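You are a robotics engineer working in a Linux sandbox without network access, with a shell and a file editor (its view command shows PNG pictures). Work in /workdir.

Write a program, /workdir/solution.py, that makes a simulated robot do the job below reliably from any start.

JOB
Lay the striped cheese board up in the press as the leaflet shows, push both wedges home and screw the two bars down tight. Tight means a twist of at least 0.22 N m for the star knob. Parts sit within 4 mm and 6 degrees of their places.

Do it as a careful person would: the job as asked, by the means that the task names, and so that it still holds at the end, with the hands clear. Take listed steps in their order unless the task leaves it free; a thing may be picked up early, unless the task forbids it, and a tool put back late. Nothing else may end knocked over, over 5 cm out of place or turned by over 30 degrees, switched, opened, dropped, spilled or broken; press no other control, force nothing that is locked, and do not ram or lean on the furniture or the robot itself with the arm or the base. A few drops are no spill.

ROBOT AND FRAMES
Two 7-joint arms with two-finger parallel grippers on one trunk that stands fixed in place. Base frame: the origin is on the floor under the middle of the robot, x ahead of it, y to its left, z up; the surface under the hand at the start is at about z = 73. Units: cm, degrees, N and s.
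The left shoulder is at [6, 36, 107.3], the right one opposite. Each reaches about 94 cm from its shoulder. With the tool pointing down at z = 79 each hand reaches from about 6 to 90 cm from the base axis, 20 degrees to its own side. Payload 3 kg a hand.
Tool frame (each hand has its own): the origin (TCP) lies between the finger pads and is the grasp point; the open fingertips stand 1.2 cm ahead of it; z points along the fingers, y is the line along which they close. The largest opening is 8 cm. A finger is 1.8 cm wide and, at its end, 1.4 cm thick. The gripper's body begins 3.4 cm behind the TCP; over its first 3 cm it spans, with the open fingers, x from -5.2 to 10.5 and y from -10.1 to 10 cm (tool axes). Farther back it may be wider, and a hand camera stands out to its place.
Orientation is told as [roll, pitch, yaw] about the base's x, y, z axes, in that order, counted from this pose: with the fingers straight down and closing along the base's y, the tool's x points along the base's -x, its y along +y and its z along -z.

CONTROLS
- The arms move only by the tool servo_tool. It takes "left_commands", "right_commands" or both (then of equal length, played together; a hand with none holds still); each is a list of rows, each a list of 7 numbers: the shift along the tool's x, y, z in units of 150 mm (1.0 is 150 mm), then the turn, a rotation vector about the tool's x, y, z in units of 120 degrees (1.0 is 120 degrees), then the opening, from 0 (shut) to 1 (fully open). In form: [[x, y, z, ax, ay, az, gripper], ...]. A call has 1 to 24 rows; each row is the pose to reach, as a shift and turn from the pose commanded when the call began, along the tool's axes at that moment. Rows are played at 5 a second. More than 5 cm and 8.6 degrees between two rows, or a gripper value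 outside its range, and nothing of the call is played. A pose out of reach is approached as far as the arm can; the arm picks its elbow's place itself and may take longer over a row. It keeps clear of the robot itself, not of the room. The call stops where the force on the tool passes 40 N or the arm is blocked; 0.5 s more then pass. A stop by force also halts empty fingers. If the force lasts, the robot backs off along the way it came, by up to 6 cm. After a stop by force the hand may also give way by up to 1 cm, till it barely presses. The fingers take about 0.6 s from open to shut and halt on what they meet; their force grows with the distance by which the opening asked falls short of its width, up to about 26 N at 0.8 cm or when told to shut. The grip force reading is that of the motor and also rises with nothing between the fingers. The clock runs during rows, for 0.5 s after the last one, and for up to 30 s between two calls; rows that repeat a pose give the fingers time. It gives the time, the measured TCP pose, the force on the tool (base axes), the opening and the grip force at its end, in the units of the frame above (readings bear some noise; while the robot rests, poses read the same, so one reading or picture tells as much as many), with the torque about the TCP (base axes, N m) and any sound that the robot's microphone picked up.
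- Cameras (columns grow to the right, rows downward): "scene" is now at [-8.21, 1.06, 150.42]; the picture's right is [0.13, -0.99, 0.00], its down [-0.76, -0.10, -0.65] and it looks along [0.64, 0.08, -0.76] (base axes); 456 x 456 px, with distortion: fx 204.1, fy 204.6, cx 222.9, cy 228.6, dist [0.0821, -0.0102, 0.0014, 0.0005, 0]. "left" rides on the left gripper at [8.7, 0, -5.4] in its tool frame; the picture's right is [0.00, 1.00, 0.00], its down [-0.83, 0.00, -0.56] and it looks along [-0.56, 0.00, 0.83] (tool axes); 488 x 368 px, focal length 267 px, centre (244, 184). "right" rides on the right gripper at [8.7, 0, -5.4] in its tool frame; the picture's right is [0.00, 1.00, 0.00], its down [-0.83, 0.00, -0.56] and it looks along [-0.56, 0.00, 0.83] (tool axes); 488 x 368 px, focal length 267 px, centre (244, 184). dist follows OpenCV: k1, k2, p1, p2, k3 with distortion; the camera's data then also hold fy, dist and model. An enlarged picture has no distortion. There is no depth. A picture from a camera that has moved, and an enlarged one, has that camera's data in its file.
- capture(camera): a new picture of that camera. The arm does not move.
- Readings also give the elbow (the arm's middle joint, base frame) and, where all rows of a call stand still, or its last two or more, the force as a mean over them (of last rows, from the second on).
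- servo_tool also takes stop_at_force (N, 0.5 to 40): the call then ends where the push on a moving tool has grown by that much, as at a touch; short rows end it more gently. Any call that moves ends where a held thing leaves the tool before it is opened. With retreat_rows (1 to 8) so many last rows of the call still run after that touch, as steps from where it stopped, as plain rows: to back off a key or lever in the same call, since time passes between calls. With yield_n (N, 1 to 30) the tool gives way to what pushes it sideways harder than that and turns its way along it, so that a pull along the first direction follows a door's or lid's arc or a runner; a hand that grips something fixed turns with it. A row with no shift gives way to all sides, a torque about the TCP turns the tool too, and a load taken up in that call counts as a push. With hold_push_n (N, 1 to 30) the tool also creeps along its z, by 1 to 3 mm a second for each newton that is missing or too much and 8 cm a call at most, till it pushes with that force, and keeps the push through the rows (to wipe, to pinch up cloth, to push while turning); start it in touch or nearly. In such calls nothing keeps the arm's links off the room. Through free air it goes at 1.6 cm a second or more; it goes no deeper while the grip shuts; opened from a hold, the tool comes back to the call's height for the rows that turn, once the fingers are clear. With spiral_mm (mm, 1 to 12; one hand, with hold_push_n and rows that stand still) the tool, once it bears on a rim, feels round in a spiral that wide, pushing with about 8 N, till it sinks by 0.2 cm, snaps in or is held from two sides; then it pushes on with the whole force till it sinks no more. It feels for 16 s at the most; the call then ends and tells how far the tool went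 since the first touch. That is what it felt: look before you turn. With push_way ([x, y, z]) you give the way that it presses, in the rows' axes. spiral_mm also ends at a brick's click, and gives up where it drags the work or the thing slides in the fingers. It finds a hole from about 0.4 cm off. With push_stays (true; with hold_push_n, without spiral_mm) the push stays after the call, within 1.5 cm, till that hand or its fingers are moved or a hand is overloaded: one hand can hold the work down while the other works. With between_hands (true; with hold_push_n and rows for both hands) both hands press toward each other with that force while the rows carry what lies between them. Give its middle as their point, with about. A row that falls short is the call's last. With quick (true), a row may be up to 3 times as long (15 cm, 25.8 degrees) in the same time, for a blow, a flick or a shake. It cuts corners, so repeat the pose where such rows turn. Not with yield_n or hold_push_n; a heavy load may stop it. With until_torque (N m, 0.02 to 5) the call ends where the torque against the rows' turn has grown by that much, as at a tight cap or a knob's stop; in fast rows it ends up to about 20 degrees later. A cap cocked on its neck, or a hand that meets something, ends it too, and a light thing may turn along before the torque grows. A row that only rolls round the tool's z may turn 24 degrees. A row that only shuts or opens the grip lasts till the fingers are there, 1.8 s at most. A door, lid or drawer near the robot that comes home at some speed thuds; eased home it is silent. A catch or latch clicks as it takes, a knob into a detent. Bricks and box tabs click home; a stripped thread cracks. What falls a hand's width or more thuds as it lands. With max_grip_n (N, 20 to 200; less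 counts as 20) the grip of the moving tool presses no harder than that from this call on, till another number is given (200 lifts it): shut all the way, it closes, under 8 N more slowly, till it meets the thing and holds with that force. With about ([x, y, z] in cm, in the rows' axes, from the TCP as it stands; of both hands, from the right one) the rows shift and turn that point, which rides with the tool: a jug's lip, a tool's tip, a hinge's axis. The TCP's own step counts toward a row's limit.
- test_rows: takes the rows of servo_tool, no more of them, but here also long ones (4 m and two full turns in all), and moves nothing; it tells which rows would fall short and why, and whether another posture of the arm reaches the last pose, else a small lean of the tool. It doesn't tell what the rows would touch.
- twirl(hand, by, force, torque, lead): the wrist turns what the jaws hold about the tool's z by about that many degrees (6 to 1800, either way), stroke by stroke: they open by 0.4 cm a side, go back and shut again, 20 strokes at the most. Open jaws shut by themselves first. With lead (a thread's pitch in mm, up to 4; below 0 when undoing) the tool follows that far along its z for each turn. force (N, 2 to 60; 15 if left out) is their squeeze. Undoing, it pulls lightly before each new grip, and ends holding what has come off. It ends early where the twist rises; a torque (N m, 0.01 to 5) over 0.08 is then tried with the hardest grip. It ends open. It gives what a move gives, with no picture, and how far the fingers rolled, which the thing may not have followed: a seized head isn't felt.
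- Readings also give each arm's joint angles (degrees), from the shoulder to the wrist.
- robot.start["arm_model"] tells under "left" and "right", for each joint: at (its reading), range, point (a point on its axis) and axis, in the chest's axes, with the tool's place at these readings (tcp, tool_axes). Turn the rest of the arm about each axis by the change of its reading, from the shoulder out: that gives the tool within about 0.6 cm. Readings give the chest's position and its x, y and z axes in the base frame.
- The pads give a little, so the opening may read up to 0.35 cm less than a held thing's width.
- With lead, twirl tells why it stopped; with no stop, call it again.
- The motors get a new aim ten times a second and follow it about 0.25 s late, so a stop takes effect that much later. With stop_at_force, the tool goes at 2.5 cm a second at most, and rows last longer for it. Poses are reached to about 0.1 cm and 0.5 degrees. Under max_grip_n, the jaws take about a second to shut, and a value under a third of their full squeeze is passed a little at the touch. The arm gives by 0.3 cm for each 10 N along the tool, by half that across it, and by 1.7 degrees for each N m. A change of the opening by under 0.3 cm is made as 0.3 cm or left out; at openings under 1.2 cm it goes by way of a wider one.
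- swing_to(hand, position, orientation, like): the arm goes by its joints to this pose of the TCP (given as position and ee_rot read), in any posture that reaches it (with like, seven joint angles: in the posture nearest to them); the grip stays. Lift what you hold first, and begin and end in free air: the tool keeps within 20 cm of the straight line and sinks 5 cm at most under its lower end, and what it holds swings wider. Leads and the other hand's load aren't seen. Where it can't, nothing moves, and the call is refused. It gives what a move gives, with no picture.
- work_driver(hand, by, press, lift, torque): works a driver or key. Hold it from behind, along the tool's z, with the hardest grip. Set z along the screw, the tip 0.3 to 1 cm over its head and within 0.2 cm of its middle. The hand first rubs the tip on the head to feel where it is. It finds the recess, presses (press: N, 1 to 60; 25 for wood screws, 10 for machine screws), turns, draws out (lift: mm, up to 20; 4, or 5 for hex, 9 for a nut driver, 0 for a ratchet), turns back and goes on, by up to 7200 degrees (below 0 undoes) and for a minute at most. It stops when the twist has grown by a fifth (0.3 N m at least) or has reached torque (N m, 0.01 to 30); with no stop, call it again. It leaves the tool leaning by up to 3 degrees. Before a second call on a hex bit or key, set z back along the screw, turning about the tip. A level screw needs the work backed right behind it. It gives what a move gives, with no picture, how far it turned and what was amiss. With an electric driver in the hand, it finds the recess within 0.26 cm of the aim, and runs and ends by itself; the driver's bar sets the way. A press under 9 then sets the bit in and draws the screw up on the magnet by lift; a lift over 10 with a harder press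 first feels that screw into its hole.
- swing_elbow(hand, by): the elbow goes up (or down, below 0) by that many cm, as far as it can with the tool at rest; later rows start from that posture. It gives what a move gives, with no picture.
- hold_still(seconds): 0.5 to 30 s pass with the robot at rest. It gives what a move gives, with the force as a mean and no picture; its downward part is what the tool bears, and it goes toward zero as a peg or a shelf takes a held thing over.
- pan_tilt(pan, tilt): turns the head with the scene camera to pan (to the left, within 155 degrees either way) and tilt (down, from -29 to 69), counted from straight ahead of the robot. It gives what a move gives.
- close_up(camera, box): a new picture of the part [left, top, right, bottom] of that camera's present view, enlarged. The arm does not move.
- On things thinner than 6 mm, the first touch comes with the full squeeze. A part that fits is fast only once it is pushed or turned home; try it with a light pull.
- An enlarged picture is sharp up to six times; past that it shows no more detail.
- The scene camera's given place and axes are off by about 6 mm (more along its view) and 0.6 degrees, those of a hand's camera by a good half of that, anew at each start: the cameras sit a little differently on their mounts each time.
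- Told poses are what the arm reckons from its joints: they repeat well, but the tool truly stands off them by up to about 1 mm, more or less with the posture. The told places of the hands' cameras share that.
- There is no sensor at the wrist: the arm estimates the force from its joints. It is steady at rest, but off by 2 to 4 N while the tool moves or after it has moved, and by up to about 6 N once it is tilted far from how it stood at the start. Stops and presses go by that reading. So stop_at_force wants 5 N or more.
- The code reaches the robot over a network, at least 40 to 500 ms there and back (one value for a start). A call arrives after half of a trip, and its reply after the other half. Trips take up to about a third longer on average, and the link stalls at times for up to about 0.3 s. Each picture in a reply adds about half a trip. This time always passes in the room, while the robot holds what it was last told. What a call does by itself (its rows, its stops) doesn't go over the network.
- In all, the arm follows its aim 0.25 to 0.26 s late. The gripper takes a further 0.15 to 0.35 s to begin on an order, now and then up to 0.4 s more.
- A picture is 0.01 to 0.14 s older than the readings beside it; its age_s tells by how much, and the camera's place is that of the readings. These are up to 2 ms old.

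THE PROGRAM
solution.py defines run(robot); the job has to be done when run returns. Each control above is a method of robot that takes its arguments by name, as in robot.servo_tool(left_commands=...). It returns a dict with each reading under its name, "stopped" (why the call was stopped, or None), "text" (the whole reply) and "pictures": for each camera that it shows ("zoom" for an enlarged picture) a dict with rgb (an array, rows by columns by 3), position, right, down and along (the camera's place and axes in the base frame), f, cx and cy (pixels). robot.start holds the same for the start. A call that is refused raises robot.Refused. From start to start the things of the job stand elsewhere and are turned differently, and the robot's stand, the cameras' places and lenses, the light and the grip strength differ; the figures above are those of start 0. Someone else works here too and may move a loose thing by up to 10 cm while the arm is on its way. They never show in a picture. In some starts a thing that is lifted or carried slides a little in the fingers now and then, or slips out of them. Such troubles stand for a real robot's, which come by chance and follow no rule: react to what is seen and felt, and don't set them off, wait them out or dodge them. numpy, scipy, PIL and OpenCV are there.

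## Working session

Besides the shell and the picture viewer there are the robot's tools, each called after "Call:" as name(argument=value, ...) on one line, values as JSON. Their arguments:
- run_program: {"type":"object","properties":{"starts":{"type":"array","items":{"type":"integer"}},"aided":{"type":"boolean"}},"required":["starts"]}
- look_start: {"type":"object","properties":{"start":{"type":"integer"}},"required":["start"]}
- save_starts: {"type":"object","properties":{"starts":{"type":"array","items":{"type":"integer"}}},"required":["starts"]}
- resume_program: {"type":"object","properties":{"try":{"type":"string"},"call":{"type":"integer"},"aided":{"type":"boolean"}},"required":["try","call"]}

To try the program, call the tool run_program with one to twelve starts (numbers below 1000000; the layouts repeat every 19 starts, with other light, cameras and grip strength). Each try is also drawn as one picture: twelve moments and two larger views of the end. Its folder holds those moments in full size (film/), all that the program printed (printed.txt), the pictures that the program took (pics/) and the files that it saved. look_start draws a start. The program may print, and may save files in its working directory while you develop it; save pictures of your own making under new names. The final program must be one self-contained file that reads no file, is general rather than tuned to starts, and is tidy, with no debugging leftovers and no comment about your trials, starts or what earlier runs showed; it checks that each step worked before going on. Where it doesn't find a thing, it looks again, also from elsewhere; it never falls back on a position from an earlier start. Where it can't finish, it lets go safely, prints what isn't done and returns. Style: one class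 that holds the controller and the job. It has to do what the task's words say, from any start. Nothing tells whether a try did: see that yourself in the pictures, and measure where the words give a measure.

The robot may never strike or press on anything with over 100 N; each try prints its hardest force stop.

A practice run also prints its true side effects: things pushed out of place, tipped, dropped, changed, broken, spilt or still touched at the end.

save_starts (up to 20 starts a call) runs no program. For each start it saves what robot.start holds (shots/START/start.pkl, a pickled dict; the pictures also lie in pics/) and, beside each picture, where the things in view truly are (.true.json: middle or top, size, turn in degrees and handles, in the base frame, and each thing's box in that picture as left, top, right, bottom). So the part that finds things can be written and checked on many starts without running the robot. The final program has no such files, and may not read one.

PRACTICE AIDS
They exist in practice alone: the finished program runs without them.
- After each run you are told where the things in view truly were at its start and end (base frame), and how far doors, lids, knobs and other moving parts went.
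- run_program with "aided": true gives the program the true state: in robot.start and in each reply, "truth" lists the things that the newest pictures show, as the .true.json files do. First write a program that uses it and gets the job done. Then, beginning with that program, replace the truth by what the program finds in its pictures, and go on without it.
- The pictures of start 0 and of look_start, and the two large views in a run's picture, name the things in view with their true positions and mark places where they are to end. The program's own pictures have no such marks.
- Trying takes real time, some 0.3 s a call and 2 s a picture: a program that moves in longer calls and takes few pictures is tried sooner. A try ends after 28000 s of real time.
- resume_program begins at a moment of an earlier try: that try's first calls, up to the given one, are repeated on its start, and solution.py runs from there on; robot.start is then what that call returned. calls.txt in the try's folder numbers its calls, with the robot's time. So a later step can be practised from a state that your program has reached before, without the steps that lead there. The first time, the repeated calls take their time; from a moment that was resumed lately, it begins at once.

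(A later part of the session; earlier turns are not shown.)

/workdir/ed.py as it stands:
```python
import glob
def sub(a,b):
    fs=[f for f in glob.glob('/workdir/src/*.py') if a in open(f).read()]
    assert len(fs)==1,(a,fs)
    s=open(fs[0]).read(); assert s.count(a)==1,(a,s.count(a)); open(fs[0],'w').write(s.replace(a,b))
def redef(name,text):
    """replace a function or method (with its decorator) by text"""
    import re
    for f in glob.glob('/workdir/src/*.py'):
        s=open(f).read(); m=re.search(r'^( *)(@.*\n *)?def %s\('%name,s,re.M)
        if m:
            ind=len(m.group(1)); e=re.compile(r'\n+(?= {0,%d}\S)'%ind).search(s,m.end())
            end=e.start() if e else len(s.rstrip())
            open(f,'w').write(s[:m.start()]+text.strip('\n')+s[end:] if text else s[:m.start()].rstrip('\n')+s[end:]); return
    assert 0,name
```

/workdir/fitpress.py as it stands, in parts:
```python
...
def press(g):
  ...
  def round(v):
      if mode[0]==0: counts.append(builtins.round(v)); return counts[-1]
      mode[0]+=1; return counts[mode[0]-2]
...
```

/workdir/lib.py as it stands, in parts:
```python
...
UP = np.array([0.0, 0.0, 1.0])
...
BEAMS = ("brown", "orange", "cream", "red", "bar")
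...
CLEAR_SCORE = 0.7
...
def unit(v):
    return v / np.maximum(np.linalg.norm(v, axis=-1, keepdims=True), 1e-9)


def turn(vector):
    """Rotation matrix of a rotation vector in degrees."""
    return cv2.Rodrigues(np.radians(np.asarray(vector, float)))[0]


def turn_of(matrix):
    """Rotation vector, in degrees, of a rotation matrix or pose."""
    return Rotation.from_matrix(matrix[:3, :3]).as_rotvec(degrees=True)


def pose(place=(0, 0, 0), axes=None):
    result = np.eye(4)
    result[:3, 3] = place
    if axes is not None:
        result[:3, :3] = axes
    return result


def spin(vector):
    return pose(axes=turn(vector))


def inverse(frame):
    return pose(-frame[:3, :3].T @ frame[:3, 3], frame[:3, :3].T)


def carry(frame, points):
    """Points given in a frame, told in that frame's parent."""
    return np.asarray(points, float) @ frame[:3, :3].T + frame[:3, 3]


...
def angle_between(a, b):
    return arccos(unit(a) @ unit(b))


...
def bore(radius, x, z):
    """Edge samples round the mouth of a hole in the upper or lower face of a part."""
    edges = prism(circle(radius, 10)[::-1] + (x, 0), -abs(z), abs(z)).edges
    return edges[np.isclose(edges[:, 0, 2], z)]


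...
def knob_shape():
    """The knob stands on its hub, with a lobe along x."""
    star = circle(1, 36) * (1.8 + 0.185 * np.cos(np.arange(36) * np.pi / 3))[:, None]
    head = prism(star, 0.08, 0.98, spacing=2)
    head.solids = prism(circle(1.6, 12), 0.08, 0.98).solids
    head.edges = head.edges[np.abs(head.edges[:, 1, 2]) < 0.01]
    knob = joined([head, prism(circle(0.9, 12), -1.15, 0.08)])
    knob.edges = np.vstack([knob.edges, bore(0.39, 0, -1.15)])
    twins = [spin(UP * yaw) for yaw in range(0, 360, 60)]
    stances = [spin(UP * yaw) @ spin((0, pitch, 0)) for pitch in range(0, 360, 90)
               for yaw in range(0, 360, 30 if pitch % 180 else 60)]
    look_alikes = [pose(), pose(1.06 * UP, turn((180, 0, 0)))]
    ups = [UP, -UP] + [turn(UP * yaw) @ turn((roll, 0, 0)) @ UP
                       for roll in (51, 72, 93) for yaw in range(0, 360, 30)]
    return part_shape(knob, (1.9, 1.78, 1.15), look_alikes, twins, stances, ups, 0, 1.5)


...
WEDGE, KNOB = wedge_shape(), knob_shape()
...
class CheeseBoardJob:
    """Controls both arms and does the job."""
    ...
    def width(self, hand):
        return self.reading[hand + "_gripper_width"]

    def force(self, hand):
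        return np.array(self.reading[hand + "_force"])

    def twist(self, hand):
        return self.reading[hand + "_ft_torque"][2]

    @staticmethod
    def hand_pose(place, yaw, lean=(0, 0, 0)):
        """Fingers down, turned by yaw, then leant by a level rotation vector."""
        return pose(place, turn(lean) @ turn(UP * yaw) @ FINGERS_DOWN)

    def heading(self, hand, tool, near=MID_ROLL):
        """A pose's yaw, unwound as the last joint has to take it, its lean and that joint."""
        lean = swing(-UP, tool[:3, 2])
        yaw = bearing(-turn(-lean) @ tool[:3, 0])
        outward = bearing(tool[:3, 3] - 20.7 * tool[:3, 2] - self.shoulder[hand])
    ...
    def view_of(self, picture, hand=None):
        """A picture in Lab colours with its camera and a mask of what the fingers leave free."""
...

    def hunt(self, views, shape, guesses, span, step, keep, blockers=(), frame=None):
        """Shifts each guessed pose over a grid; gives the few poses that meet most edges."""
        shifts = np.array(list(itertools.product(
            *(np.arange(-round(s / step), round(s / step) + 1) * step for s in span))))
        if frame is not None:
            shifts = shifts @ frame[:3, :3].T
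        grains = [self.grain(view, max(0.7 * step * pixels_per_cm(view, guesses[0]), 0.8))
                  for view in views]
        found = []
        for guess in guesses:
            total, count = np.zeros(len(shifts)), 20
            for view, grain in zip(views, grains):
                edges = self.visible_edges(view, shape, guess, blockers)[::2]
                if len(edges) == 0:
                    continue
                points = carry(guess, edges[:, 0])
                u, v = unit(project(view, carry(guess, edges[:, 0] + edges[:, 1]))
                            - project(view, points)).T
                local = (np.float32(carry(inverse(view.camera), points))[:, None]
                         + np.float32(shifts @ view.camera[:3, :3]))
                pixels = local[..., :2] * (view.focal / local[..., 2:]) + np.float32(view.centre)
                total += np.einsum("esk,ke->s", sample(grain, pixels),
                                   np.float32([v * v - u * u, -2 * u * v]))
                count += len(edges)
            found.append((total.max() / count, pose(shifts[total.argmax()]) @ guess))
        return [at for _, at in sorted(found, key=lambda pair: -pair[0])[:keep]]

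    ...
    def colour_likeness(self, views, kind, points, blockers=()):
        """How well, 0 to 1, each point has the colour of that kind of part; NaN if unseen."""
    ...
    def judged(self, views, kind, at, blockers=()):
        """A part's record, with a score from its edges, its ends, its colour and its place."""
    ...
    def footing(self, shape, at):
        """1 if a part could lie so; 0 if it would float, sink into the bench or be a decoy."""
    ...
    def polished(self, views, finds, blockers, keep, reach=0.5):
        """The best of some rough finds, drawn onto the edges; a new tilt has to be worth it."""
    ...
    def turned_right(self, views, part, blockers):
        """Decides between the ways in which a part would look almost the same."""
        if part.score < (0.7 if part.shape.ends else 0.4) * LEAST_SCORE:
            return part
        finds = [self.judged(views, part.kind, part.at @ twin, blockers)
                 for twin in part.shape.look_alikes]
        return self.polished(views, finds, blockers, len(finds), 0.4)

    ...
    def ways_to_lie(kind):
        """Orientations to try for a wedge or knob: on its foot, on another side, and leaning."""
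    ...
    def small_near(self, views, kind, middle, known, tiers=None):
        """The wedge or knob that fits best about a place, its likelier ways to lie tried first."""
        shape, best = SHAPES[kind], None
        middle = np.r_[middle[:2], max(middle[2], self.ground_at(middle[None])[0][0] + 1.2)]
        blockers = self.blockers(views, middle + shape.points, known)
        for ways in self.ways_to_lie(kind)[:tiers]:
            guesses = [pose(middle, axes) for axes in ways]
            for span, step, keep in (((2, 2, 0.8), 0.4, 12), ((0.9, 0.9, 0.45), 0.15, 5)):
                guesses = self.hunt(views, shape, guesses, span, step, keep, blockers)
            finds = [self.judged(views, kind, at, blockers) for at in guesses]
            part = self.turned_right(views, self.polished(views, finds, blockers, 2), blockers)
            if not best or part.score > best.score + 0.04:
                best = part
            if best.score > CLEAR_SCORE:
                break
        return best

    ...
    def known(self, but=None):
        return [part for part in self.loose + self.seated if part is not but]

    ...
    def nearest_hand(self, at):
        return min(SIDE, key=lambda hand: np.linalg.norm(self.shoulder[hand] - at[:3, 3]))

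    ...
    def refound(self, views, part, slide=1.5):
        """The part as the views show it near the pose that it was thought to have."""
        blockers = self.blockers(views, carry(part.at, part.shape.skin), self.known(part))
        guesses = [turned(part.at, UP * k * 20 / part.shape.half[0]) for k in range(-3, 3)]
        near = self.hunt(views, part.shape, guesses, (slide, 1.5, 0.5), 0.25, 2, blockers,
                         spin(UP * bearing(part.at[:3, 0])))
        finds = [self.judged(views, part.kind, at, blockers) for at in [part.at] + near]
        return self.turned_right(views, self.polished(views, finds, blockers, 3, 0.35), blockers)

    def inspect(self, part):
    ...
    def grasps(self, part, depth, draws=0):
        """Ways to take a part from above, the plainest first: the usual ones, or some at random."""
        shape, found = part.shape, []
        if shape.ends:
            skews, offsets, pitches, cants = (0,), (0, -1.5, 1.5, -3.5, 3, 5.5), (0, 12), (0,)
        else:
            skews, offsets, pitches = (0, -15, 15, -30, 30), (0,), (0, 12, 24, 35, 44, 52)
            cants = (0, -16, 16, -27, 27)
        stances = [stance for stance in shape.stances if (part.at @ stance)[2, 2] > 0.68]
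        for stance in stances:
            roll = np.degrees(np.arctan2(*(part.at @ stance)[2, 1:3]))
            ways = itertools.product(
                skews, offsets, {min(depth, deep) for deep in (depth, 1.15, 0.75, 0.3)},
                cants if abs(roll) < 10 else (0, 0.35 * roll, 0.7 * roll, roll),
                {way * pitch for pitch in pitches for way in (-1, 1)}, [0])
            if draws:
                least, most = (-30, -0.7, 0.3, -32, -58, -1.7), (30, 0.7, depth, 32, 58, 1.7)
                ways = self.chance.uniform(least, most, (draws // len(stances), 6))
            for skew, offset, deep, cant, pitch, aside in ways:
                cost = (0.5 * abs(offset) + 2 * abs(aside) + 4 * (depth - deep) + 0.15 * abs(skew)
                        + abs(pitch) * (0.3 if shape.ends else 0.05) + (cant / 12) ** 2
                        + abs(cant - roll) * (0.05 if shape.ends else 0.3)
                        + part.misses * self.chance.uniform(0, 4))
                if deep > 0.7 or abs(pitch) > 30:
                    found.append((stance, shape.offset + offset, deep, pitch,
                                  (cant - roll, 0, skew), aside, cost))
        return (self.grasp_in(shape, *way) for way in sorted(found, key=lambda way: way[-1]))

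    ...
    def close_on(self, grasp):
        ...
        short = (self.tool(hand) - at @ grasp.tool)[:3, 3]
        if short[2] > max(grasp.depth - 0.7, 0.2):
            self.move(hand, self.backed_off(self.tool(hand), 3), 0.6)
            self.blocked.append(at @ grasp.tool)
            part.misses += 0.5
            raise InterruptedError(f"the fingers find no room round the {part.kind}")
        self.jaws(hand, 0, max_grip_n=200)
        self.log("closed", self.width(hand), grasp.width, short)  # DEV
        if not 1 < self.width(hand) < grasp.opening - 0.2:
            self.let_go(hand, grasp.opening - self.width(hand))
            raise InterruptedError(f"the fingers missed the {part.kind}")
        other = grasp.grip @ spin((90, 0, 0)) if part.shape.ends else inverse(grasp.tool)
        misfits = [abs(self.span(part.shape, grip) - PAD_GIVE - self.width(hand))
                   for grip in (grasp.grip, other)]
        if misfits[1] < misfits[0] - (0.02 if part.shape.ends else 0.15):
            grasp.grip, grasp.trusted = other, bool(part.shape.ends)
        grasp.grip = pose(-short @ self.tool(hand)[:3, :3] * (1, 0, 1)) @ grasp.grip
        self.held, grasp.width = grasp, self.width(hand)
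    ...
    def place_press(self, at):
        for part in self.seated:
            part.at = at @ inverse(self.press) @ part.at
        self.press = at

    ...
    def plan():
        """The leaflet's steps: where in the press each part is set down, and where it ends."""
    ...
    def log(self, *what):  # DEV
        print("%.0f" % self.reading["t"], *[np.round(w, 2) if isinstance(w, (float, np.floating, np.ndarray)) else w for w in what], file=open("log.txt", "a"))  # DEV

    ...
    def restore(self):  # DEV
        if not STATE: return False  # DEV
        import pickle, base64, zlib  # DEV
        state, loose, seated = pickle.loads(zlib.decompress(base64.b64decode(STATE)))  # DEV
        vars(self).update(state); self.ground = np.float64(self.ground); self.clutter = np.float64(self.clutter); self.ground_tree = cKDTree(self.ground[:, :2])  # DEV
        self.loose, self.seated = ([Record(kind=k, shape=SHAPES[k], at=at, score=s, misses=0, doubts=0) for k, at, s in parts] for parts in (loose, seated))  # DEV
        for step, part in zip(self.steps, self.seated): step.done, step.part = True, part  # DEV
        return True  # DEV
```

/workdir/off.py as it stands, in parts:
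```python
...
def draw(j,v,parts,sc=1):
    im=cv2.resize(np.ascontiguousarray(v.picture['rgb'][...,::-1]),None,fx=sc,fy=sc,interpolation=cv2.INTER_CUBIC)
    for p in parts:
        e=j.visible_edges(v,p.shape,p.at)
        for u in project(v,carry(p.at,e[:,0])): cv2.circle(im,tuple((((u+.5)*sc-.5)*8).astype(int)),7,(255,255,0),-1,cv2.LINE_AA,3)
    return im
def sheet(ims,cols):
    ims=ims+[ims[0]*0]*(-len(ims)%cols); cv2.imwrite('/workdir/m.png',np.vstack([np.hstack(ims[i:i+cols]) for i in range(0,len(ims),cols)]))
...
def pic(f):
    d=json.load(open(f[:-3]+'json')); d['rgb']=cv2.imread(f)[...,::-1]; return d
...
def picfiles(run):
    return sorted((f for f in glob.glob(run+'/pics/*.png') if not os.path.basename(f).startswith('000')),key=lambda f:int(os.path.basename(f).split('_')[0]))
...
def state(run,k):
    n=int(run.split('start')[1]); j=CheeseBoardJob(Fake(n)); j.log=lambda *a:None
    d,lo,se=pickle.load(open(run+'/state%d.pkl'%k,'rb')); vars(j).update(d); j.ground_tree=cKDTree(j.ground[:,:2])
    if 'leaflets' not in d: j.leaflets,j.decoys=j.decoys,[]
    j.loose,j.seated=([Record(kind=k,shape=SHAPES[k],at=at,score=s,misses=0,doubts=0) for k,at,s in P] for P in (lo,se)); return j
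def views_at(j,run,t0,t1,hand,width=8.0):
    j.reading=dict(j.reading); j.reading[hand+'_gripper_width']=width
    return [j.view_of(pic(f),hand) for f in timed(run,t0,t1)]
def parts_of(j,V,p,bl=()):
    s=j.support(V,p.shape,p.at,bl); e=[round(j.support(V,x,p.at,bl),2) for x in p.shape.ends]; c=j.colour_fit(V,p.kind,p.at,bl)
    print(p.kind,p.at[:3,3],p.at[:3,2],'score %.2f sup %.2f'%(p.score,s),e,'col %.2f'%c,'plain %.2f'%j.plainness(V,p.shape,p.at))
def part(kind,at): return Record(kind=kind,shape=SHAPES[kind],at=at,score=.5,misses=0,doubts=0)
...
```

View /workdir/m.png

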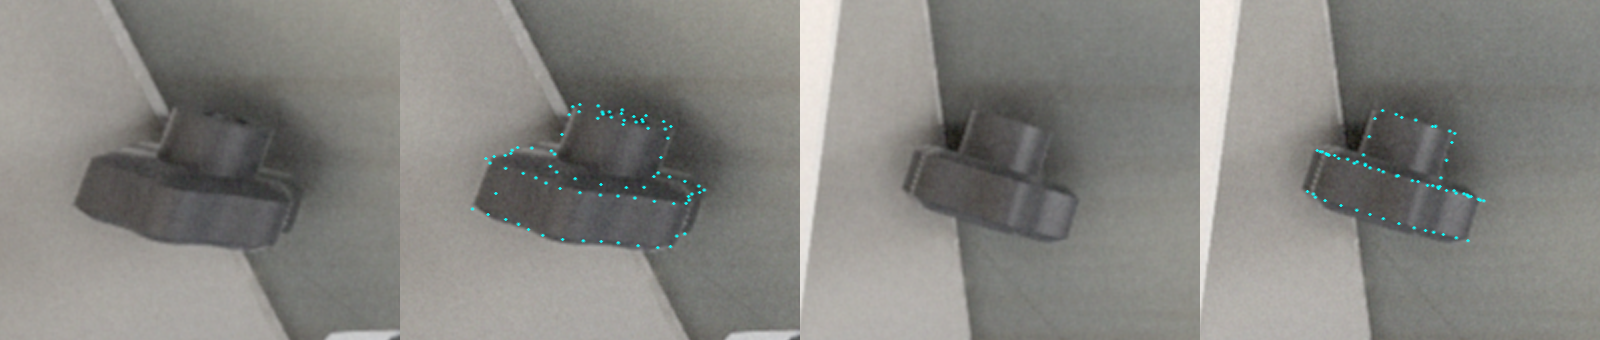

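```bash
cd /workdir && cat > t83.py <<'E'
from off import *
run='runs/032_start96'; j=state(run,18)
V=views_at(j,run,2200,2223.5,'left')[-2:]
ax=np.array([.73,-.29,.62])
ways=j.ways_to_lie('knob')[2]
for mid in [(92,28.4,75.4),(91.5,29.5,75.5),(91.5,31.3,75.5)]:
    G=[pose(mid,a) for a in ways]
    G=j.hunt(V,KNOB,G,(2,2,.8),.4,90); print([round(angle_between(g[:3,2],ax)) for g in G[:30]])
    G=j.hunt(V,KNOB,G[:12],(.9,.9,.45),.15,12); print([(round(angle_between(g[:3,2],ax)),round(j.judged(V,'knob',g).score,2),round(j.polished(V,[j.judged(V,'knob',g)],(),1).score,2)) for g in G])
E
python3 t83.py | sed 's/np.float64//g'
```

```text
[3, 3, 97, 9, 91, 100, 94, 95, 87, 136, 15, 91, 78, 83, 139, 101, 87, 132, 10, 97, 73, 127, 46, 68, 40, 63, 122, 52, 136, 40]
[(3, (0.24), (0.26)), (3, (0.27), (0.27)), (9, (0.23), (0.26)), (15, (0.23), (0.26)), (94, (0.29), (0.31)), (97, (0.3), (0.31)), (100, (0.3), (0.32)), (136, (0.26), (0.3)), (91, (0.26), (0.27)), (91, (0.28), (0.32)), (95, (0.27), (0.27)), (87, (0.28), (0.28))]
[3, 9, 91, 3, 87, 94, 95, 15, 100, 83, 91, 136, 97, 139, 139, 132, 136, 68, 101, 132, 97, 100, 122, 78, 87, 10, 52, 38, 46, 127]
[(3, (0.23), (0.26)), (3, (0.24), (0.24)), (9, (0.25), (0.27)), (15, (0.23), (0.24)), (94, (0.3), (0.31)), (136, (0.27), (0.3)), (95, (0.26), (0.28)), (91, (0.27), (0.28)), (100, (0.3), (0.31)), (91, (0.28), (0.31)), (87, (0.26), (0.28)), (83, (0.18), (0.24))]
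[15, 100, 9, 58, 136, 95, 132, 73, 52, 97, 3, 101, 102, 87, 51, 46, 69, 3, 100, 74, 22, 79, 103, 83, 91, 79, 87, 16, 97, 22]
[(3, (0.22), (0.22)), (15, (0.23), (0.24)), (9, (0.22), (0.26)), (97, (0.29), (0.31)), (101, (0.31), (0.32)), (100, (0.24), (0.27)), (95, (0.25), (0.26)), (136, (0.24), (0.25)), (132, (0.2), (0.22)), (73, (0.19), (0.2)), (52, (0.27), (0.3)), (58, (0.22), (0.28))]
```

```bash
cd /workdir && cat >> t83.py <<'E'
G=[pose((92,28.4,75.4),a) for a in ways]
G=j.hunt(V,KNOB,G,(2,2,.8),.4,2); G=j.hunt(V,KNOB,G,(.9,.9,.45),.15,2)
g=G[0]; parts_of(j,V,j.judged(V,'knob',g)); print(j.footing(KNOB,g))
for ph in range(0,60,10):
    p=j.polished(V,[j.judged(V,'knob',g@spin(UP*ph))],(),1); print(ph,end=' '); parts_of(j,V,p)
E
python3 t83.py | tail -8
```

```text
knob [93.1  28.1  76.05] [ 0.74 -0.24  0.63] score 0.24 sup 0.31 [] col 0.60 plain 0.99
1.0
0 knob [93.33 27.81 75.76] [ 0.72 -0.29  0.63] score 0.26 sup 0.35 [] col 0.58 plain 0.99
10 knob [93.27 27.82 75.81] [ 0.72 -0.3   0.63] score 0.26 sup 0.36 [] col 0.57 plain 0.99
20 knob [93.45 27.89 75.7 ] [ 0.73 -0.28  0.63] score 0.28 sup 0.38 [] col 0.60 plain 0.98
30 knob [93.4  27.83 75.7 ] [ 0.72 -0.3   0.63] score 0.27 sup 0.36 [] col 0.60 plain 0.97
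40 knob [93.34 27.98 75.81] [ 0.72 -0.28  0.63] score 0.22 sup 0.35 [] col 0.39 plain 1.00
50 knob [93.38 27.86 75.71] [ 0.72 -0.3   0.63] score 0.21 sup 0.34 [] col 0.37 plain 1.00
```

```bash
cd /workdir && cat runs/032_start96/pics/297_zoom.json 2>/dev/null | head -c 600 || true; ls runs/032_start107/pics | sed -n 200,206p; cat runs/032_start107/pics/297_zoom.json | tr -d ' \n' | head -c 500; cat > looks.py <<'E'
from off import *
import re
def looks(kinds,what=('inspected',),runs=('029','032')):
    """(job, views, part, label) for every close look in the logs"""
    for run in sorted(r for p in runs for r in glob.glob('runs/%s*'%p)):
        ts=[float(l.split()[1]) for l in open(run+'/calls.txt') if l.split()[-1] in('capture','close_up')]; fs=picfiles(run); k=0; j=state(run,0)
        for l in open(run+'/log.txt'):
            w=l.split()
            if len(w)<3: continue
            if w[1]=='CHECKPOINT': k=int(w[2]); j=state(run,k)
            v=[np.array(x.split(),float) for x in re.findall(r'\[([^\],]*)\]',l)] if w[1] in('inspected','confirm','press','STEP') else None
            if w[1]=='press': hand=w[2]; P=pose(v[0],turn(UP*float(l.split(']')[1].split()[0])))
            if w[1] in what and w[2] in kinds:
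                t=float(w[0]); F=[f for tt,f in zip(ts,fs) if tt<t+1.6 and 'zoom' in f][-2:]; score=float(l.split('ERR')[0].split()[-1])
                if w[1]=='inspected':
                    x,z=unit(v[1]),unit(v[2]); y=unit(np.cross(z,x)); at=pose(v[0],np.column_stack([x,y,np.cross(x,y)])); h=j.nearest_hand(at)
                    j.loose=[p for p in state(run,k).loose if not(p.kind==w[2] and np.linalg.norm((p.at-at)[:3,3])<11)]
                else:
                    h=hand; j.place_press(P); at=j.press@j.plan()[k].seat; j.loose=[]
                j.reading=dict(j.reading); j.reading[h+'_gripper_width']=8.
                p=part(w[2],at); p.score=score
                yield j,[j.view_of(pic(f),h) for f in F],p,'%s %s %s %s'%(run[5:],w[0],w[1],w[2])
E
cp -r src src_032
cat > p.py <<'E'
from ed import *
sub('''    def hunt(self, views, shape, guesses, span, step, keep, blockers=(), frame=None):
        """Shifts each guessed pose over a grid; gives the few poses that meet most edges."""
''','''    def hunt(self, views, shape, guesses, span, step, keep, blockers=(), frame=None, kind=None):
        """Shifts each guessed pose over a grid; gives the few poses that meet most edges.

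        Given a kind of part, its colour between the edges counts too.
        """
''')
sub('''            found.append((total.max() / count, pose(shifts[total.argmax()]) @ guess))
''','''            if kind:
                peaks = np.argsort(-total)[:40]
                core = carry(guess, 0.6 * shape.points[::len(shape.points) // 10])
                tints = self.colour_likeness(views, kind, np.vstack(core[:, None] + shifts[peaks]))
                tints = np.nan_to_num(tints, nan=0.5).reshape(len(core), -1).mean(0)
                total *= np.bincount(peaks, 0.3 + 0.7 * tints, len(total))
            found.append((total.max() / count, pose(shifts[total.argmax()]) @ guess))
''')
sub('''guesses = self.hunt(views, shape, guesses, span, step, keep, blockers)
''','''guesses = self.hunt(views, shape, guesses, span, step, keep, blockers, kind=kind)
''')
E
python3 p.py; cat > t84.py <<'E'
from looks import *
H=CheeseBoardJob.hunt; R=[]; rng=np.random.default_rng(0); T=[0,0]
for j,V,p,lab in looks(('knob','wedge'),runs=sys.argv[1:]):
    mid=p.at[:3,3]+rng.uniform(-1.3,1.3,3)*(1,1,.3); r=[]
    for new in (0,1):
        CheeseBoardJob.hunt=H if new else (lambda *a,kind=None,**k:H(*a,**k)); t=time.process_time()
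        q=j.small_near(V,p.kind,mid,j.known()); T[new]+=time.process_time()-t; r+=[q.score,np.linalg.norm((q.at-p.at)[:3,3])]
    R.append(r)
    if abs(r[0]-r[2])>.05: print(lab,p.at[:3,3],'tilt %.0f'%angle_between(p.at[:3,2],UP),p.score,np.array(r))
print(len(R),np.mean(R,0),T)
E
python3 t84.py 029 > a.txt & python3 t84.py 032; wait; cat a.txt
```

```text
123_right.png
1240_right.json
1240_right.png
1247_right.json
1247_right.png
1254_right.json
1254_right.png
{"position":[57.01,40.93,95.47],"right":[0.0053,1.0,-0.0014],"down":[0.8263,-0.0035,0.5632],"along":[0.5632,-0.0043,-0.8263],"f":349.7,"cx":168.5,"cy":241.0,"age_s":0.034}032_start104 1590 inspected knob [94.44 36.74 75.72] tilt 53 0.57 [0.51 0.43 0.57 0.02]
032_start96 2851 inspected knob [102.86  34.59  74.03] tilt 51 0.26 [0.3  1.45 0.18 3.03]
159 [0.67 0.1  0.67 0.09] [109.90083397699988, 115.82587244199996]
165 [0.73 0.01 0.73 0.01] [74.82363030799996, 76.37295330899994]
```

```bash
cd /workdir && cat > t83.py <<'E'
from off import *
run='runs/032_start96'; j=state(run,18)
V=views_at(j,run,2200,2223.5,'left')[-2:]
ax=np.array([.73,-.29,.62])
ways=j.ways_to_lie('knob')[2]
for mid in [(92,28.4,75.4),(91.5,29.5,75.5),(91.5,31.3,75.5)]:
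    parts_of(j,V,j.small_near(V,'knob',np.array(mid),j.known()))
    G=[pose(mid,a) for a in ways]
    G=j.hunt(V,KNOB,G,(2,2,.8),.4,12,kind='knob'); print([(round(angle_between(g[:3,2],ax)),g[:3,3]) for g in G[:4]])
    G=j.hunt(V,KNOB,G[:12],(.9,.9,.45),.15,5,kind='knob'); print([(round(angle_between(g[:3,2],ax)),g[:3,3],round(j.judged(V,'knob',g).score,2)) for g in G])
print(0.6*KNOB.points[::len(KNOB.points)//10])
E
python3 t83.py | sed 's/np.float64//g; s/array//g'
```

```text
knob [92.42 28.49 75.46] [0.42 0.05 0.91] score 0.37 sup 0.38 [] col 0.91 plain 0.96
[(97, ([92.8, 28.8, 75. ])), (3, ([93.2, 28.4, 76.2])), (3, ([92.8, 27.2, 76.2])), (9, ([93.6, 28.4, 75.8]))]
[(3, ([93.2 , 28.4 , 76.05]), (0.26)), (3, ([92.95, 27.95, 76.05]), (0.27)), (9, ([93.6 , 28.55, 75.8 ]), (0.26)), (94, ([92.  , 28.55, 75.55]), (0.29)), (101, ([93.05, 28.95, 74.6 ]), (0.24))]
knob [91.72 28.86 75.6 ] [0. 0. 1.] score 0.33 sup 0.34 [] col 0.90 plain 0.99
[(3, ([92.7, 27.5, 76.3])), (91, ([92.3, 28.3, 75.1])), (9, ([93.5, 28.3, 75.9])), (100, ([93.1, 29.1, 74.7]))]
[(3, ([93.15, 28.1 , 76.  ]), (0.23)), (3, ([92.85, 27.95, 76.15]), (0.27)), (9, ([93.8 , 28.45, 75.6 ]), (0.26)), (94, ([92.15, 28.45, 75.4 ]), (0.3)), (95, ([93.4 , 28.7 , 74.25]), (0.26))]
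knob [92.11 28.74 75.72] [ 0.72 -0.28  0.63] score 0.52 sup 0.50 [] col 0.95 plain 1.00
[(100, ([92.7, 29.3, 75.1])), (15, ([93.5, 29.7, 76.3])), (136, ([91.9, 29.3, 76.3])), (95, ([92.3, 29.3, 75.5]))]
[(3, ([92.6 , 28.55, 76.75]), (0.22)), (15, ([93.65, 28.8 , 75.85]), (0.23)), (9, ([93.05, 28.7 , 76.45]), (0.22)), (101, ([92.55, 29.  , 75.1 ]), (0.29)), (97, ([92.65, 28.85, 74.85]), (0.29))]
[[ 1.19  0.    0.05]
 [ 0.    0.97  0.05]
 [-1.19  0.    0.05]
 [-0.   -0.97  0.05]
 [ 1.19  0.    0.59]
 [ 0.    0.97  0.59]
 [-1.19  0.    0.59]
 [-0.   -0.97  0.59]
 [ 0.54  0.   -0.69]
 [-0.   -0.54 -0.69]
 [-0.54  0.    0.05]]
```

```bash
cd /workdir && grep -n -A22 "^def prism" src/10_geom.py; grep -n -A10 "^def edge_samples\|^def sampled" src/10_geom.py; python3 -c "
from off import *
print(KNOB.edges[:16,0,2], len(KNOB.edges))"
```

```text
111:def prism(outline, low, high, axes=(0, 1, 2), spacing=1.0):
112-    """An anticlockwise outline drawn out from low to high along the last of the axes."""
113-    ends = [np.column_stack([outline, np.full(len(outline), z)]) for z in (low, high)]
114-    sides = unit(np.cross(np.roll(ends[0], -1, 0) - ends[0], UP))
115-    edges = []
116-    for i, side in enumerate(sides):
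117-        j = (i + 1) % len(sides)
118-        for a, b, other in ((ends[0][i], ends[0][j], -UP), (ends[1][i], ends[1][j], UP),
119-                            (ends[0][i], ends[1][i], sides[i - 1])):
120-            edges += edge_samples(a, b, side, other, spacing)
121-    order = np.argsort(axes)
122-    points = np.vstack(ends)[:, order]
123-    return Record(edges=np.array(edges)[..., order], solids=[planes_of(points)], points=points)
124-
125-
126-def block(low, high, spacing=1.0):
127-    outline = [(low[0], low[1]), (high[0], low[1]), (high[0], high[1]), (low[0], high[1])]
128-    return prism(outline, low[2], high[2], spacing=spacing)
129-
130-
131-def joined(shapes):
132-    return Record(edges=np.vstack([s.edges for s in shapes]),
133-                  solids=[solid for s in shapes for solid in s.solids],
92:def edge_samples(a, b, one, other, spacing):
93-    """Along an edge: each sample's point, half its extent and the normals of the two faces."""
94-    length = np.linalg.norm(b - a)
95-    count = int(max(round(length / spacing), min(4, round(length / 0.45)), 1))
96-    return [(a + (b - a) * (k + 0.5) / count, (b - a) / count / 2, one, other)
97-            for k in range(count)]
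98-
99-
100-def polyhedron(points, spacing):
101-    """The convex shape with these corners."""
102-    planes, edges = planes_of(points), []
[0.08 0.98 0.08 0.98 0.08 0.98 0.08 0.98 0.08 0.98 0.08 0.98 0.08 0.98 0.08 0.98] 142
```

```bash
cd /workdir && cat > p.py <<'E'
from ed import *
sub('''    knob.edges = np.vstack([knob.edges, bore(0.39, 0, -1.15)])
''','''    rim_by_rim = np.argsort(knob.edges[:, 0, 2].round(2), kind="stable")
    knob.edges = np.vstack([knob.edges[rim_by_rim], bore(0.39, 0, -1.15)])
''')
E
python3 p.py; python3 t83.py | grep ^knob; sed -i "s/('knob','wedge'),runs/('knob',),runs/; s/abs(r\[0\]-r\[2\])>.05/max(abs(r[0]-r[2]),abs(r[2]-p.score))>.07/" t84.py; python3 t84.py 029 > a.txt & python3 t84.py 032; wait; cat a.txt
```

```text
knob [91.91 28.64 75.9 ] [ 0.72 -0.28  0.63] score 0.48 sup 0.48 [] col 0.95 plain 1.00
knob [91.94 28.63 75.86] [ 0.72 -0.28  0.63] score 0.49 sup 0.48 [] col 0.95 plain 1.00
knob [91.94 28.63 75.86] [ 0.72 -0.28  0.63] score 0.49 sup 0.48 [] col 0.95 plain 1.00
032_start104 1590 inspected knob [94.44 36.74 75.72] tilt 53 0.57 [0.35 0.73 0.32 0.51]
032_start109 1777 inspected knob [42.01  0.04 74.12] tilt 1 0.71 [0.62 0.66 0.62 0.66]
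032_start96 2223 inspected knob [92.04 28.4  75.41] tilt 51 0.31 [0.44 0.5  0.46 0.76]
032_start96 2372 inspected knob [101.55  32.22  74.39] tilt 30 0.33 [0.25 3.08 0.25 3.08]
032_start96 2851 inspected knob [102.86  34.59  74.03] tilt 51 0.26 [0.23 1.17 0.17 1.31]
132 [0.65 0.09 0.65 0.1 ] [92.00381655899993, 97.0173139500001]
138 [0.73 0.   0.73 0.  ] [59.70056694299997, 61.47934221100009]
```

```bash
cd /workdir && cat > t85.py <<'E'
from looks import *
import off
rng=np.random.default_rng(0); H=CheeseBoardJob.hunt
for j,V,p,lab in looks(('knob',),runs=['032_start104','032_start109','032_start96','032_start107','032_start98','028_start13','029_start31']):
    if angle_between(p.at[:3,2],UP)<10 and ' 1777 ' not in lab or p.score<.3 or p.at[0,3]>100: continue
    r=[]
    for new in (0,1):
        CheeseBoardJob.hunt=H if new else (lambda *a,kind=None,**k:H(*a,**k)); rng=np.random.default_rng(0)
        Q=[j.small_near(V,p.kind,p.at[:3,3]+rng.uniform(-1.3,1.3,3)*(1,1,.3),j.known()) for _ in range(4)]
        r.append(' '.join('%.2f/%d'%(q.score,angle_between(q.at[:3,2],p.at[:3,2])) for q in Q))
    print(lab[4:19],p.at[:3,3],'%.0f'%angle_between(p.at[:3,2],UP),p.score,'|',' | '.join(r))
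E
python3 t85.py
```

```text
start104 1590 i [94.44 36.74 75.72] 53 0.57 | 0.51/2 0.34/26 0.35/26 0.40/28 | 0.51/2 0.35/113 0.32/126 0.40/28
start104 1638 i [91.81 38.57 75.61] 51 0.66 | 0.47/21 0.66/0 0.47/21 0.47/21 | 0.43/26 0.66/0 0.66/0 0.47/21
start104 1646 i [91.75 38.58 75.65] 51 0.64 | 0.35/50 0.64/0 0.44/26 0.47/20 | 0.37/50 0.44/26 0.44/26 0.47/20
start104 1694 i [ 60.04 -14.1   75.54] 51 0.61 | 0.61/0 0.61/0 0.61/0 0.61/0 | 0.61/0 0.61/0 0.61/0 0.61/0
start107 1437 i [ 67.09 -34.63  75.61] 51 0.55 | 0.55/0 0.55/0 0.55/0 0.55/0 | 0.55/0 0.55/0 0.55/0 0.55/0
start107 1447 i [ 67.06 -34.61  75.64] 51 0.56 | 0.56/0 0.56/0 0.56/0 0.56/0 | 0.56/0 0.56/0 0.56/0 0.56/0
start109 1777 i [42.01  0.04 74.12] 1 0.71 | 0.62/0 0.62/0 0.62/0 0.62/0 | 0.62/0 0.62/0 0.62/0 0.62/0
start96 2223 in [92.04 28.4  75.41] 51 0.31 | 0.50/96 0.50/96 0.31/51 0.49/96 | 0.50/96 0.50/96 0.49/96 0.49/96
start98 1691 in [44.3   2.29 74.34] 51 0.64 | 0.63/0 0.63/0 0.63/0 0.63/0 | 0.63/0 0.63/0 0.63/0 0.63/0
```

```bash
cd /workdir && cat > t85.py <<'E'
from looks import *
import off
H=CheeseBoardJob.hunt; PO=CheeseBoardJob.polished; E0=KNOB.edges.copy(); LA=list(KNOB.look_alikes)
D=[(j,V,p,lab,j.known()) for j,V,p,lab in looks(('knob',),runs=['032_start104','032_start109','032_start96']) if (angle_between(p.at[:3,2],UP)>10 or ' 1777 ' in lab) and p.score>.3 and (90<p.at[0,3]<100 or ' 1777 ' in lab)]
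j,V,p,lab,kn=D[3]; q=j.small_near(V,'knob',p.at[:3,3],kn); print(p.at[:3,3],q.at[:3,3]); sheet([draw(j,v,[x]) for x in (p,q) for v in V],4)
for var in sys.argv[1:]:
    KNOB.edges=np.repeat(E0,2,0) if 0 else E0
    def hunt(self,views,shape,*a,kind=None,**k):
        if 'A' in var and shape is KNOB: shape=Record(edges=np.repeat(E0,2,0),solids=KNOB.solids,points=KNOB.points)
        return H(self,views,shape,*a,kind=kind if 'K' in var else None,**k)
    CheeseBoardJob.hunt=hunt
    CheeseBoardJob.polished=(lambda s,v,f,b,k,*a:PO(s,v,f,b,max(k,5),*a)) if 'B' in var else PO
    KNOB.look_alikes=LA+([pose(UP*z) for z in (-.8,.8)] if 'C' in var else [])
    rng=np.random.default_rng(0); t=time.process_time()
    print(var,' | '.join(' '.join('%.2f'%j.small_near(V,p.kind,p.at[:3,3]+rng.uniform(-1.3,1.3,3)*(1,1,.3),kn).score for _ in range(5)) for j,V,p,lab,kn in D).replace('0.','.'),'%.0f'%(time.process_time()-t))
E
python3 t85.py A AK B BK > a.txt & python3 t85.py C CK AC ACK; wait; cat a.txt
```

```text
[42.01  0.04 74.12] [42.54  0.29 73.82]
C .51 .34 .35 .40 .29 | .66 .66 .66 .66 .66 | .44 .45 .64 .65 .44 | .62 .62 .62 .62 .62 | .38 .46 .49 .46 .46 28
CK .51 .35 .32 .40 .33 | .66 .66 .66 .66 .66 | .64 .45 .64 .65 .44 | .62 .62 .62 .62 .62 | .46 .46 .49 .49 .46 30
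AC .51 .33 .34 .29 .33 | .66 .66 .66 .66 .47 | .47 .45 .64 .65 .49 | .62 .62 .62 .62 .62 | .46 .46 .50 .46 .46 39
ACK .51 .40 .29 .29 .33 | .66 .66 .66 .66 .47 | .44 .45 .64 .65 .49 | .62 .62 .62 .62 .62 | .46 .46 .50 .46 .49 40
[42.01  0.04 74.12] [42.54  0.29 73.82]
A .51 .33 .34 .29 .33 | .66 .66 .66 .66 .47 | .47 .45 .64 .65 .49 | .62 .62 .62 .62 .62 | .46 .46 .50 .46 .46 36
AK .51 .40 .29 .29 .33 | .66 .66 .66 .66 .47 | .44 .45 .64 .65 .49 | .62 .62 .62 .62 .62 | .46 .46 .50 .46 .49 38
B .51 .34 .35 .40 .29 | .66 .66 .66 .66 .66 | .44 .45 .64 .65 .44 | .62 .62 .62 .62 .62 | .38 .46 .49 .46 .46 29
BK .51 .35 .33 .40 .33 | .66 .66 .66 .66 .66 | .64 .45 .64 .65 .44 | .62 .62 .62 .62 .62 | .46 .46 .49 .49 .46 32
```

View /workdir/m.png

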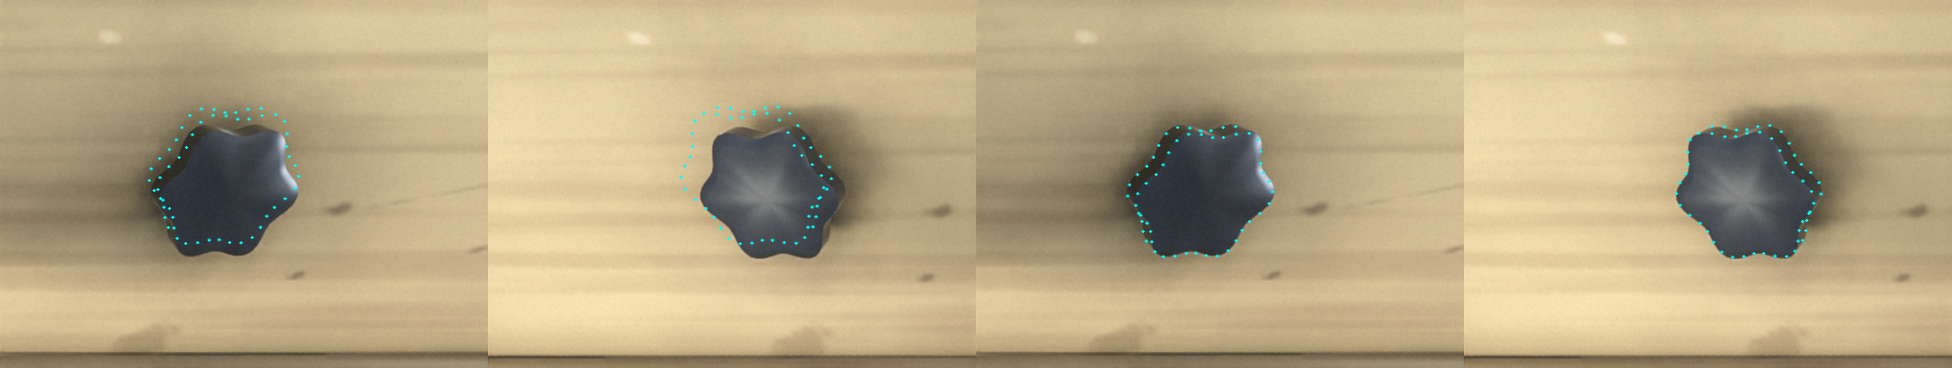

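```bash
cd /workdir && cat > t86.py <<'E'
from looks import *
D=[(j,V,p,lab,j.known()) for j,V,p,lab in looks(('knob',),runs=['032_start104']) if angle_between(p.at[:3,2],UP)>10 and 90<p.at[0,3]<100]
rng=np.random.default_rng(1)
for j,V,p,lab,kn in D[::2]:
  for _ in range(3):
    mid=p.at[:3,3]+rng.uniform(-1.3,1.3,3)*(1,1,.3); ax=p.at[:3,2]
    G=j.hunt(V,KNOB,[pose(mid,a) for a in j.ways_to_lie('knob')[2]],(2,2,.8),.4,90,kind='knob')
    print([(i,round(angle_between(g[:3,2],ax)),(g-p.at)[:3,3].round(1)) for i,g in enumerate(G) if angle_between(g[:3,2],ax)<8])
    G=j.hunt(V,KNOB,G[:12],(.9,.9,.45),.15,12,kind='knob')
    print('   ',[(i,round(angle_between(g[:3,2],ax)),(g-p.at)[:3,3].round(1),round(j.judged(V,'knob',g).score,2)) for i,g in enumerate(G) if angle_between(g[:3,2],ax)<8])
sheet([draw(j,v,[p]) for j,V,p,lab,kn in D[::2] for v in V],4)
E
python3 t86.py | sed 's/np.float64//g; s/array//g'
```

```text
[(18, 3, ([ 0. ,  0.4, -0.3])), (29, 5, ([-0.4,  0.4,  0.1]))]
    []
[(7, 5, ([-0.4,  0.3,  0.3])), (38, 3, ([-0. ,  0.3, -0.5]))]
    [(0, 5, ([-0.7,  0.3,  0.5]), (0.43))]
[(5, 5, ([-0.3,  0.6,  0. ])), (29, 3, ([-0.3,  0.2,  0. ]))]
    [(0, 5, ([-0.5,  0.4,  0.2]), (0.49))]
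[(12, 6, ([-0. ,  0.3, -0.4])), (17, 0, ([-0.4,  0.3,  0. ])), (21, 7, ([-0.4,  0.3,  0. ]))]
    []
[(18, 6, ([-0. ,  0.3, -0.6])), (23, 0, ([-0.4,  0.3, -0.2])), (30, 7, ([-0.4,  0.3,  0.2]))]
    []
[(13, 6, ([ 0.3,  0.2, -0.9])), (20, 0, ([-0.1,  0.2, -0.1])), (25, 7, ([-0.5,  0.2,  0.3]))]
    []
```

View /workdir/m.png

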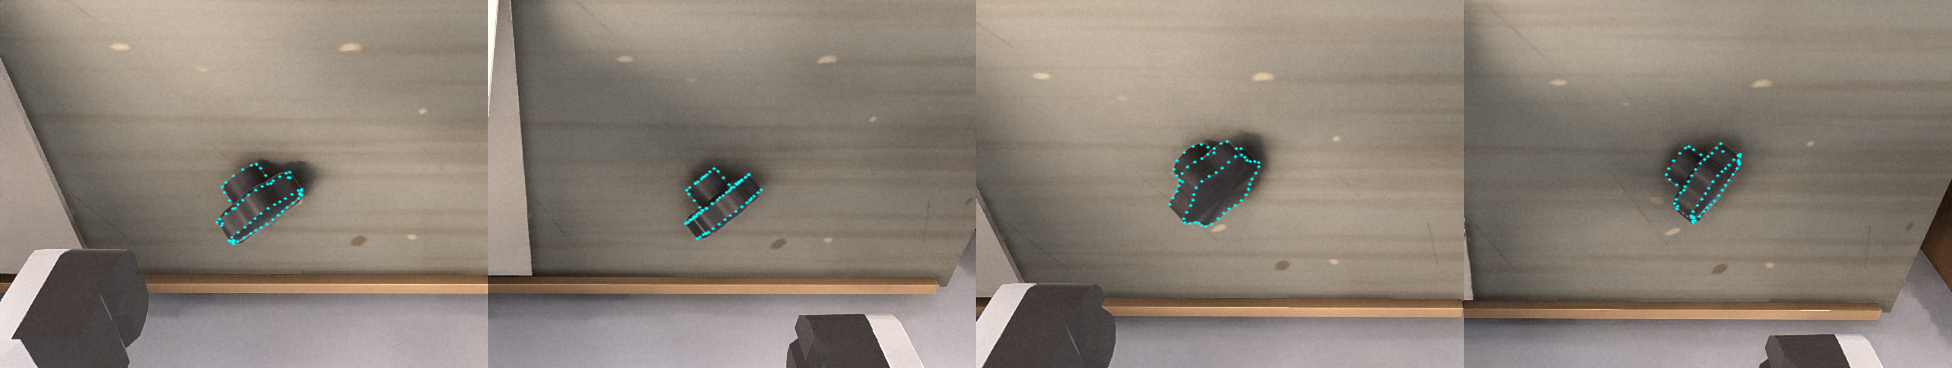

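```bash
cd /workdir && cat > p.py <<'E'
from ed import *
sub("((2, 2, 0.8), 0.4, 12)","((2, 2, 0.8), 0.4, 30)")
sub('''                if deep > 0.7 or abs(pitch) > 30:
''','''                if deep > 0.7 or abs(pitch) > 30 and abs(cant - roll) < 8:
''')
sub('''        if not 1 < self.width(hand) < grasp.opening - 0.2:
''','''        if not 1.4 * part.shape.half.min() < self.width(hand) < grasp.opening - 0.2:
''')
sub('''        return self.turned_right(views, self.polished(views, finds, blockers, 3, 0.35), blockers)
''','''        found = self.slid_right(views, self.polished(views, finds, blockers, 3, 0.35), blockers)
        return self.turned_right(views, found, blockers)
''')
sub('''    @staticmethod
    def lines_in(view):''','''    def slid_right(self, views, part, blockers):
        """Seeks the ends of a strip or bar all along its line, where its long edges fit anyhow."""
        if not part.shape.ends or part.score > CLEAR_SCORE:
            return part
        guesses = [part.at @ pose((x, 0, 0)) for x in range(-12, 13, 2)]
        finds = [self.judged(views, part.kind, at, blockers) for at in self.hunt(
            views, part.shape.tips, guesses, (1, 0, 0), 0.125, 6, blockers, part.at)]
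        rival = self.polished(views, finds, blockers, 2, 0.35)
        return rival if rival.score > part.score + 0.03 else part

    @staticmethod
    def lines_in(view):''')
E
python3 p.py; python3 t85.py K > a.txt &
cat > t87.py <<'E'
from looks import *
rng=np.random.default_rng(0); R=[]; t0=time.process_time()
for j,V,p,lab in looks(BEAMS,('inspected','confirm'),runs=sys.argv[1:]):
    if p.score>.62 and rng.random()<.7: continue
    r=[]
    for dx in (0,rng.choice([-1,1])*rng.uniform(2,9)):
        q=j.refound(V,part(p.kind,p.at@pose((dx,0,0)))); r+=[q.score,np.linalg.norm((q.at-p.at)[:3,3])]
    R.append(r)
    if max(r[1],r[3])>.4: print(lab[4:],p.score,'dx %.1f'%dx,np.array(r))
print(len(R),np.mean(R,0),time.process_time()-t0)
E
python3 t87.py 032; wait; cat a.txt
```

```text
start107 188 inspected brown 0.53 dx 3.8 [0.53 0.   0.34 4.17]
start107 397 inspected cream 0.33 dx 4.6 [0.79 4.07 0.79 4.07]
start107 450 confirm cream 0.41 dx 5.9 [0.79 3.97 0.79 3.97]
start109 247 inspected cream 0.16 dx 8.5 [0.24 2.59 0.24 2.59]
start96 380 inspected red 0.76 dx -8.9 [0.76 0.01 0.56 2.88]
114 [0.67 0.15 0.66 0.22] 31.904967097
[42.01  0.04 74.12] [42.54  0.29 73.82]
K .51 .57 .57 .57 .57 | .66 .66 .66 .66 .66 | .64 .64 .64 .65 .64 | .62 .62 .62 .62 .62 | .46 .46 .49 .49 .46 29
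```

```bash
cd /workdir && cat > t88.py <<'E'
from looks import *
ims=[]
for j,V,p,lab in looks(BEAMS,runs=['032_start96','032_start107']):
    dx={'032_start107 188':3.8,'032_start96 380':-8.9}.get(' '.join(lab.split()[:2]))
    if dx is None: continue
    S=CheeseBoardJob.slid_right
    def sr(views,q,bl):
        print(lab,(inverse(p.at)@q.at)[:3,3],turn_of(inverse(p.at)@q.at),q.score)
        G=j.hunt(views,q.shape.tips,[q.at@pose((x,0,0)) for x in range(-12,13,2)],(1,0,0),.125,13,bl,q.at)
        print([(round((inverse(p.at)@g)[0,3],1),round(j.judged(views,q.kind,g,bl).score,2)) for g in G])
        return S(j,views,q,bl)
    j.slid_right=sr
    q=j.refound(V,part(p.kind,p.at@pose((dx,0,0)))); parts_of(j,V,q); ims+=[cv2.resize(draw(j,v,[q]),(440,332)) for v in V]
sheet(ims,4)
E
python3 t88.py | sed 's/np.float64//g'
```

```text
032_start107 188 inspected brown [ 4.16 -0.01  0.  ] [ 0.39 -0.26 -0.14] 0.3373886653948154
[((-0.5), (0.26)), ((-3.5), (0.21)), ((-1.7), (0.24)), ((16.2), (0.27)), ((-5.0), (0.2)), ((-8.8), (0.15)), ((1.8), (0.33)), ((7.2), (0.34)), ((7.2), (0.34)), ((12.5), (0.3)), ((4.7), (0.3)), ((15.0), (0.25)), ((10.2), (0.31))]
brown [64.36 23.92 75.4 ] [0.   0.02 1.  ] score 0.34 sup 0.56 [(0.15), (0.0)] col 0.75 plain 1.00
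032_start96 380 inspected red [-7.54 -0.01 -0.03] [-0.21 -0.34  0.04] 0.29236660525367686
[((0.1), (0.5)), ((3.7), (0.54)), ((3.0), (0.54)), ((-7.4), (0.31)), ((-2.8), (0.33)), ((-11.5), (0.26)), ((-8.5), (0.33)), ((-14.4), (0.24)), ((-5.4), (0.36)), ((-17.5), (0.15)), ((-14.5), (0.25)), ((-2.2), (0.36)), ((-19.7), (0.11))]
red [66.11 32.99 75.25] [ 0. -0.  1.] score 0.55 sup 0.79 [(0.24), (0.0)] col 0.94 plain 1.00
```

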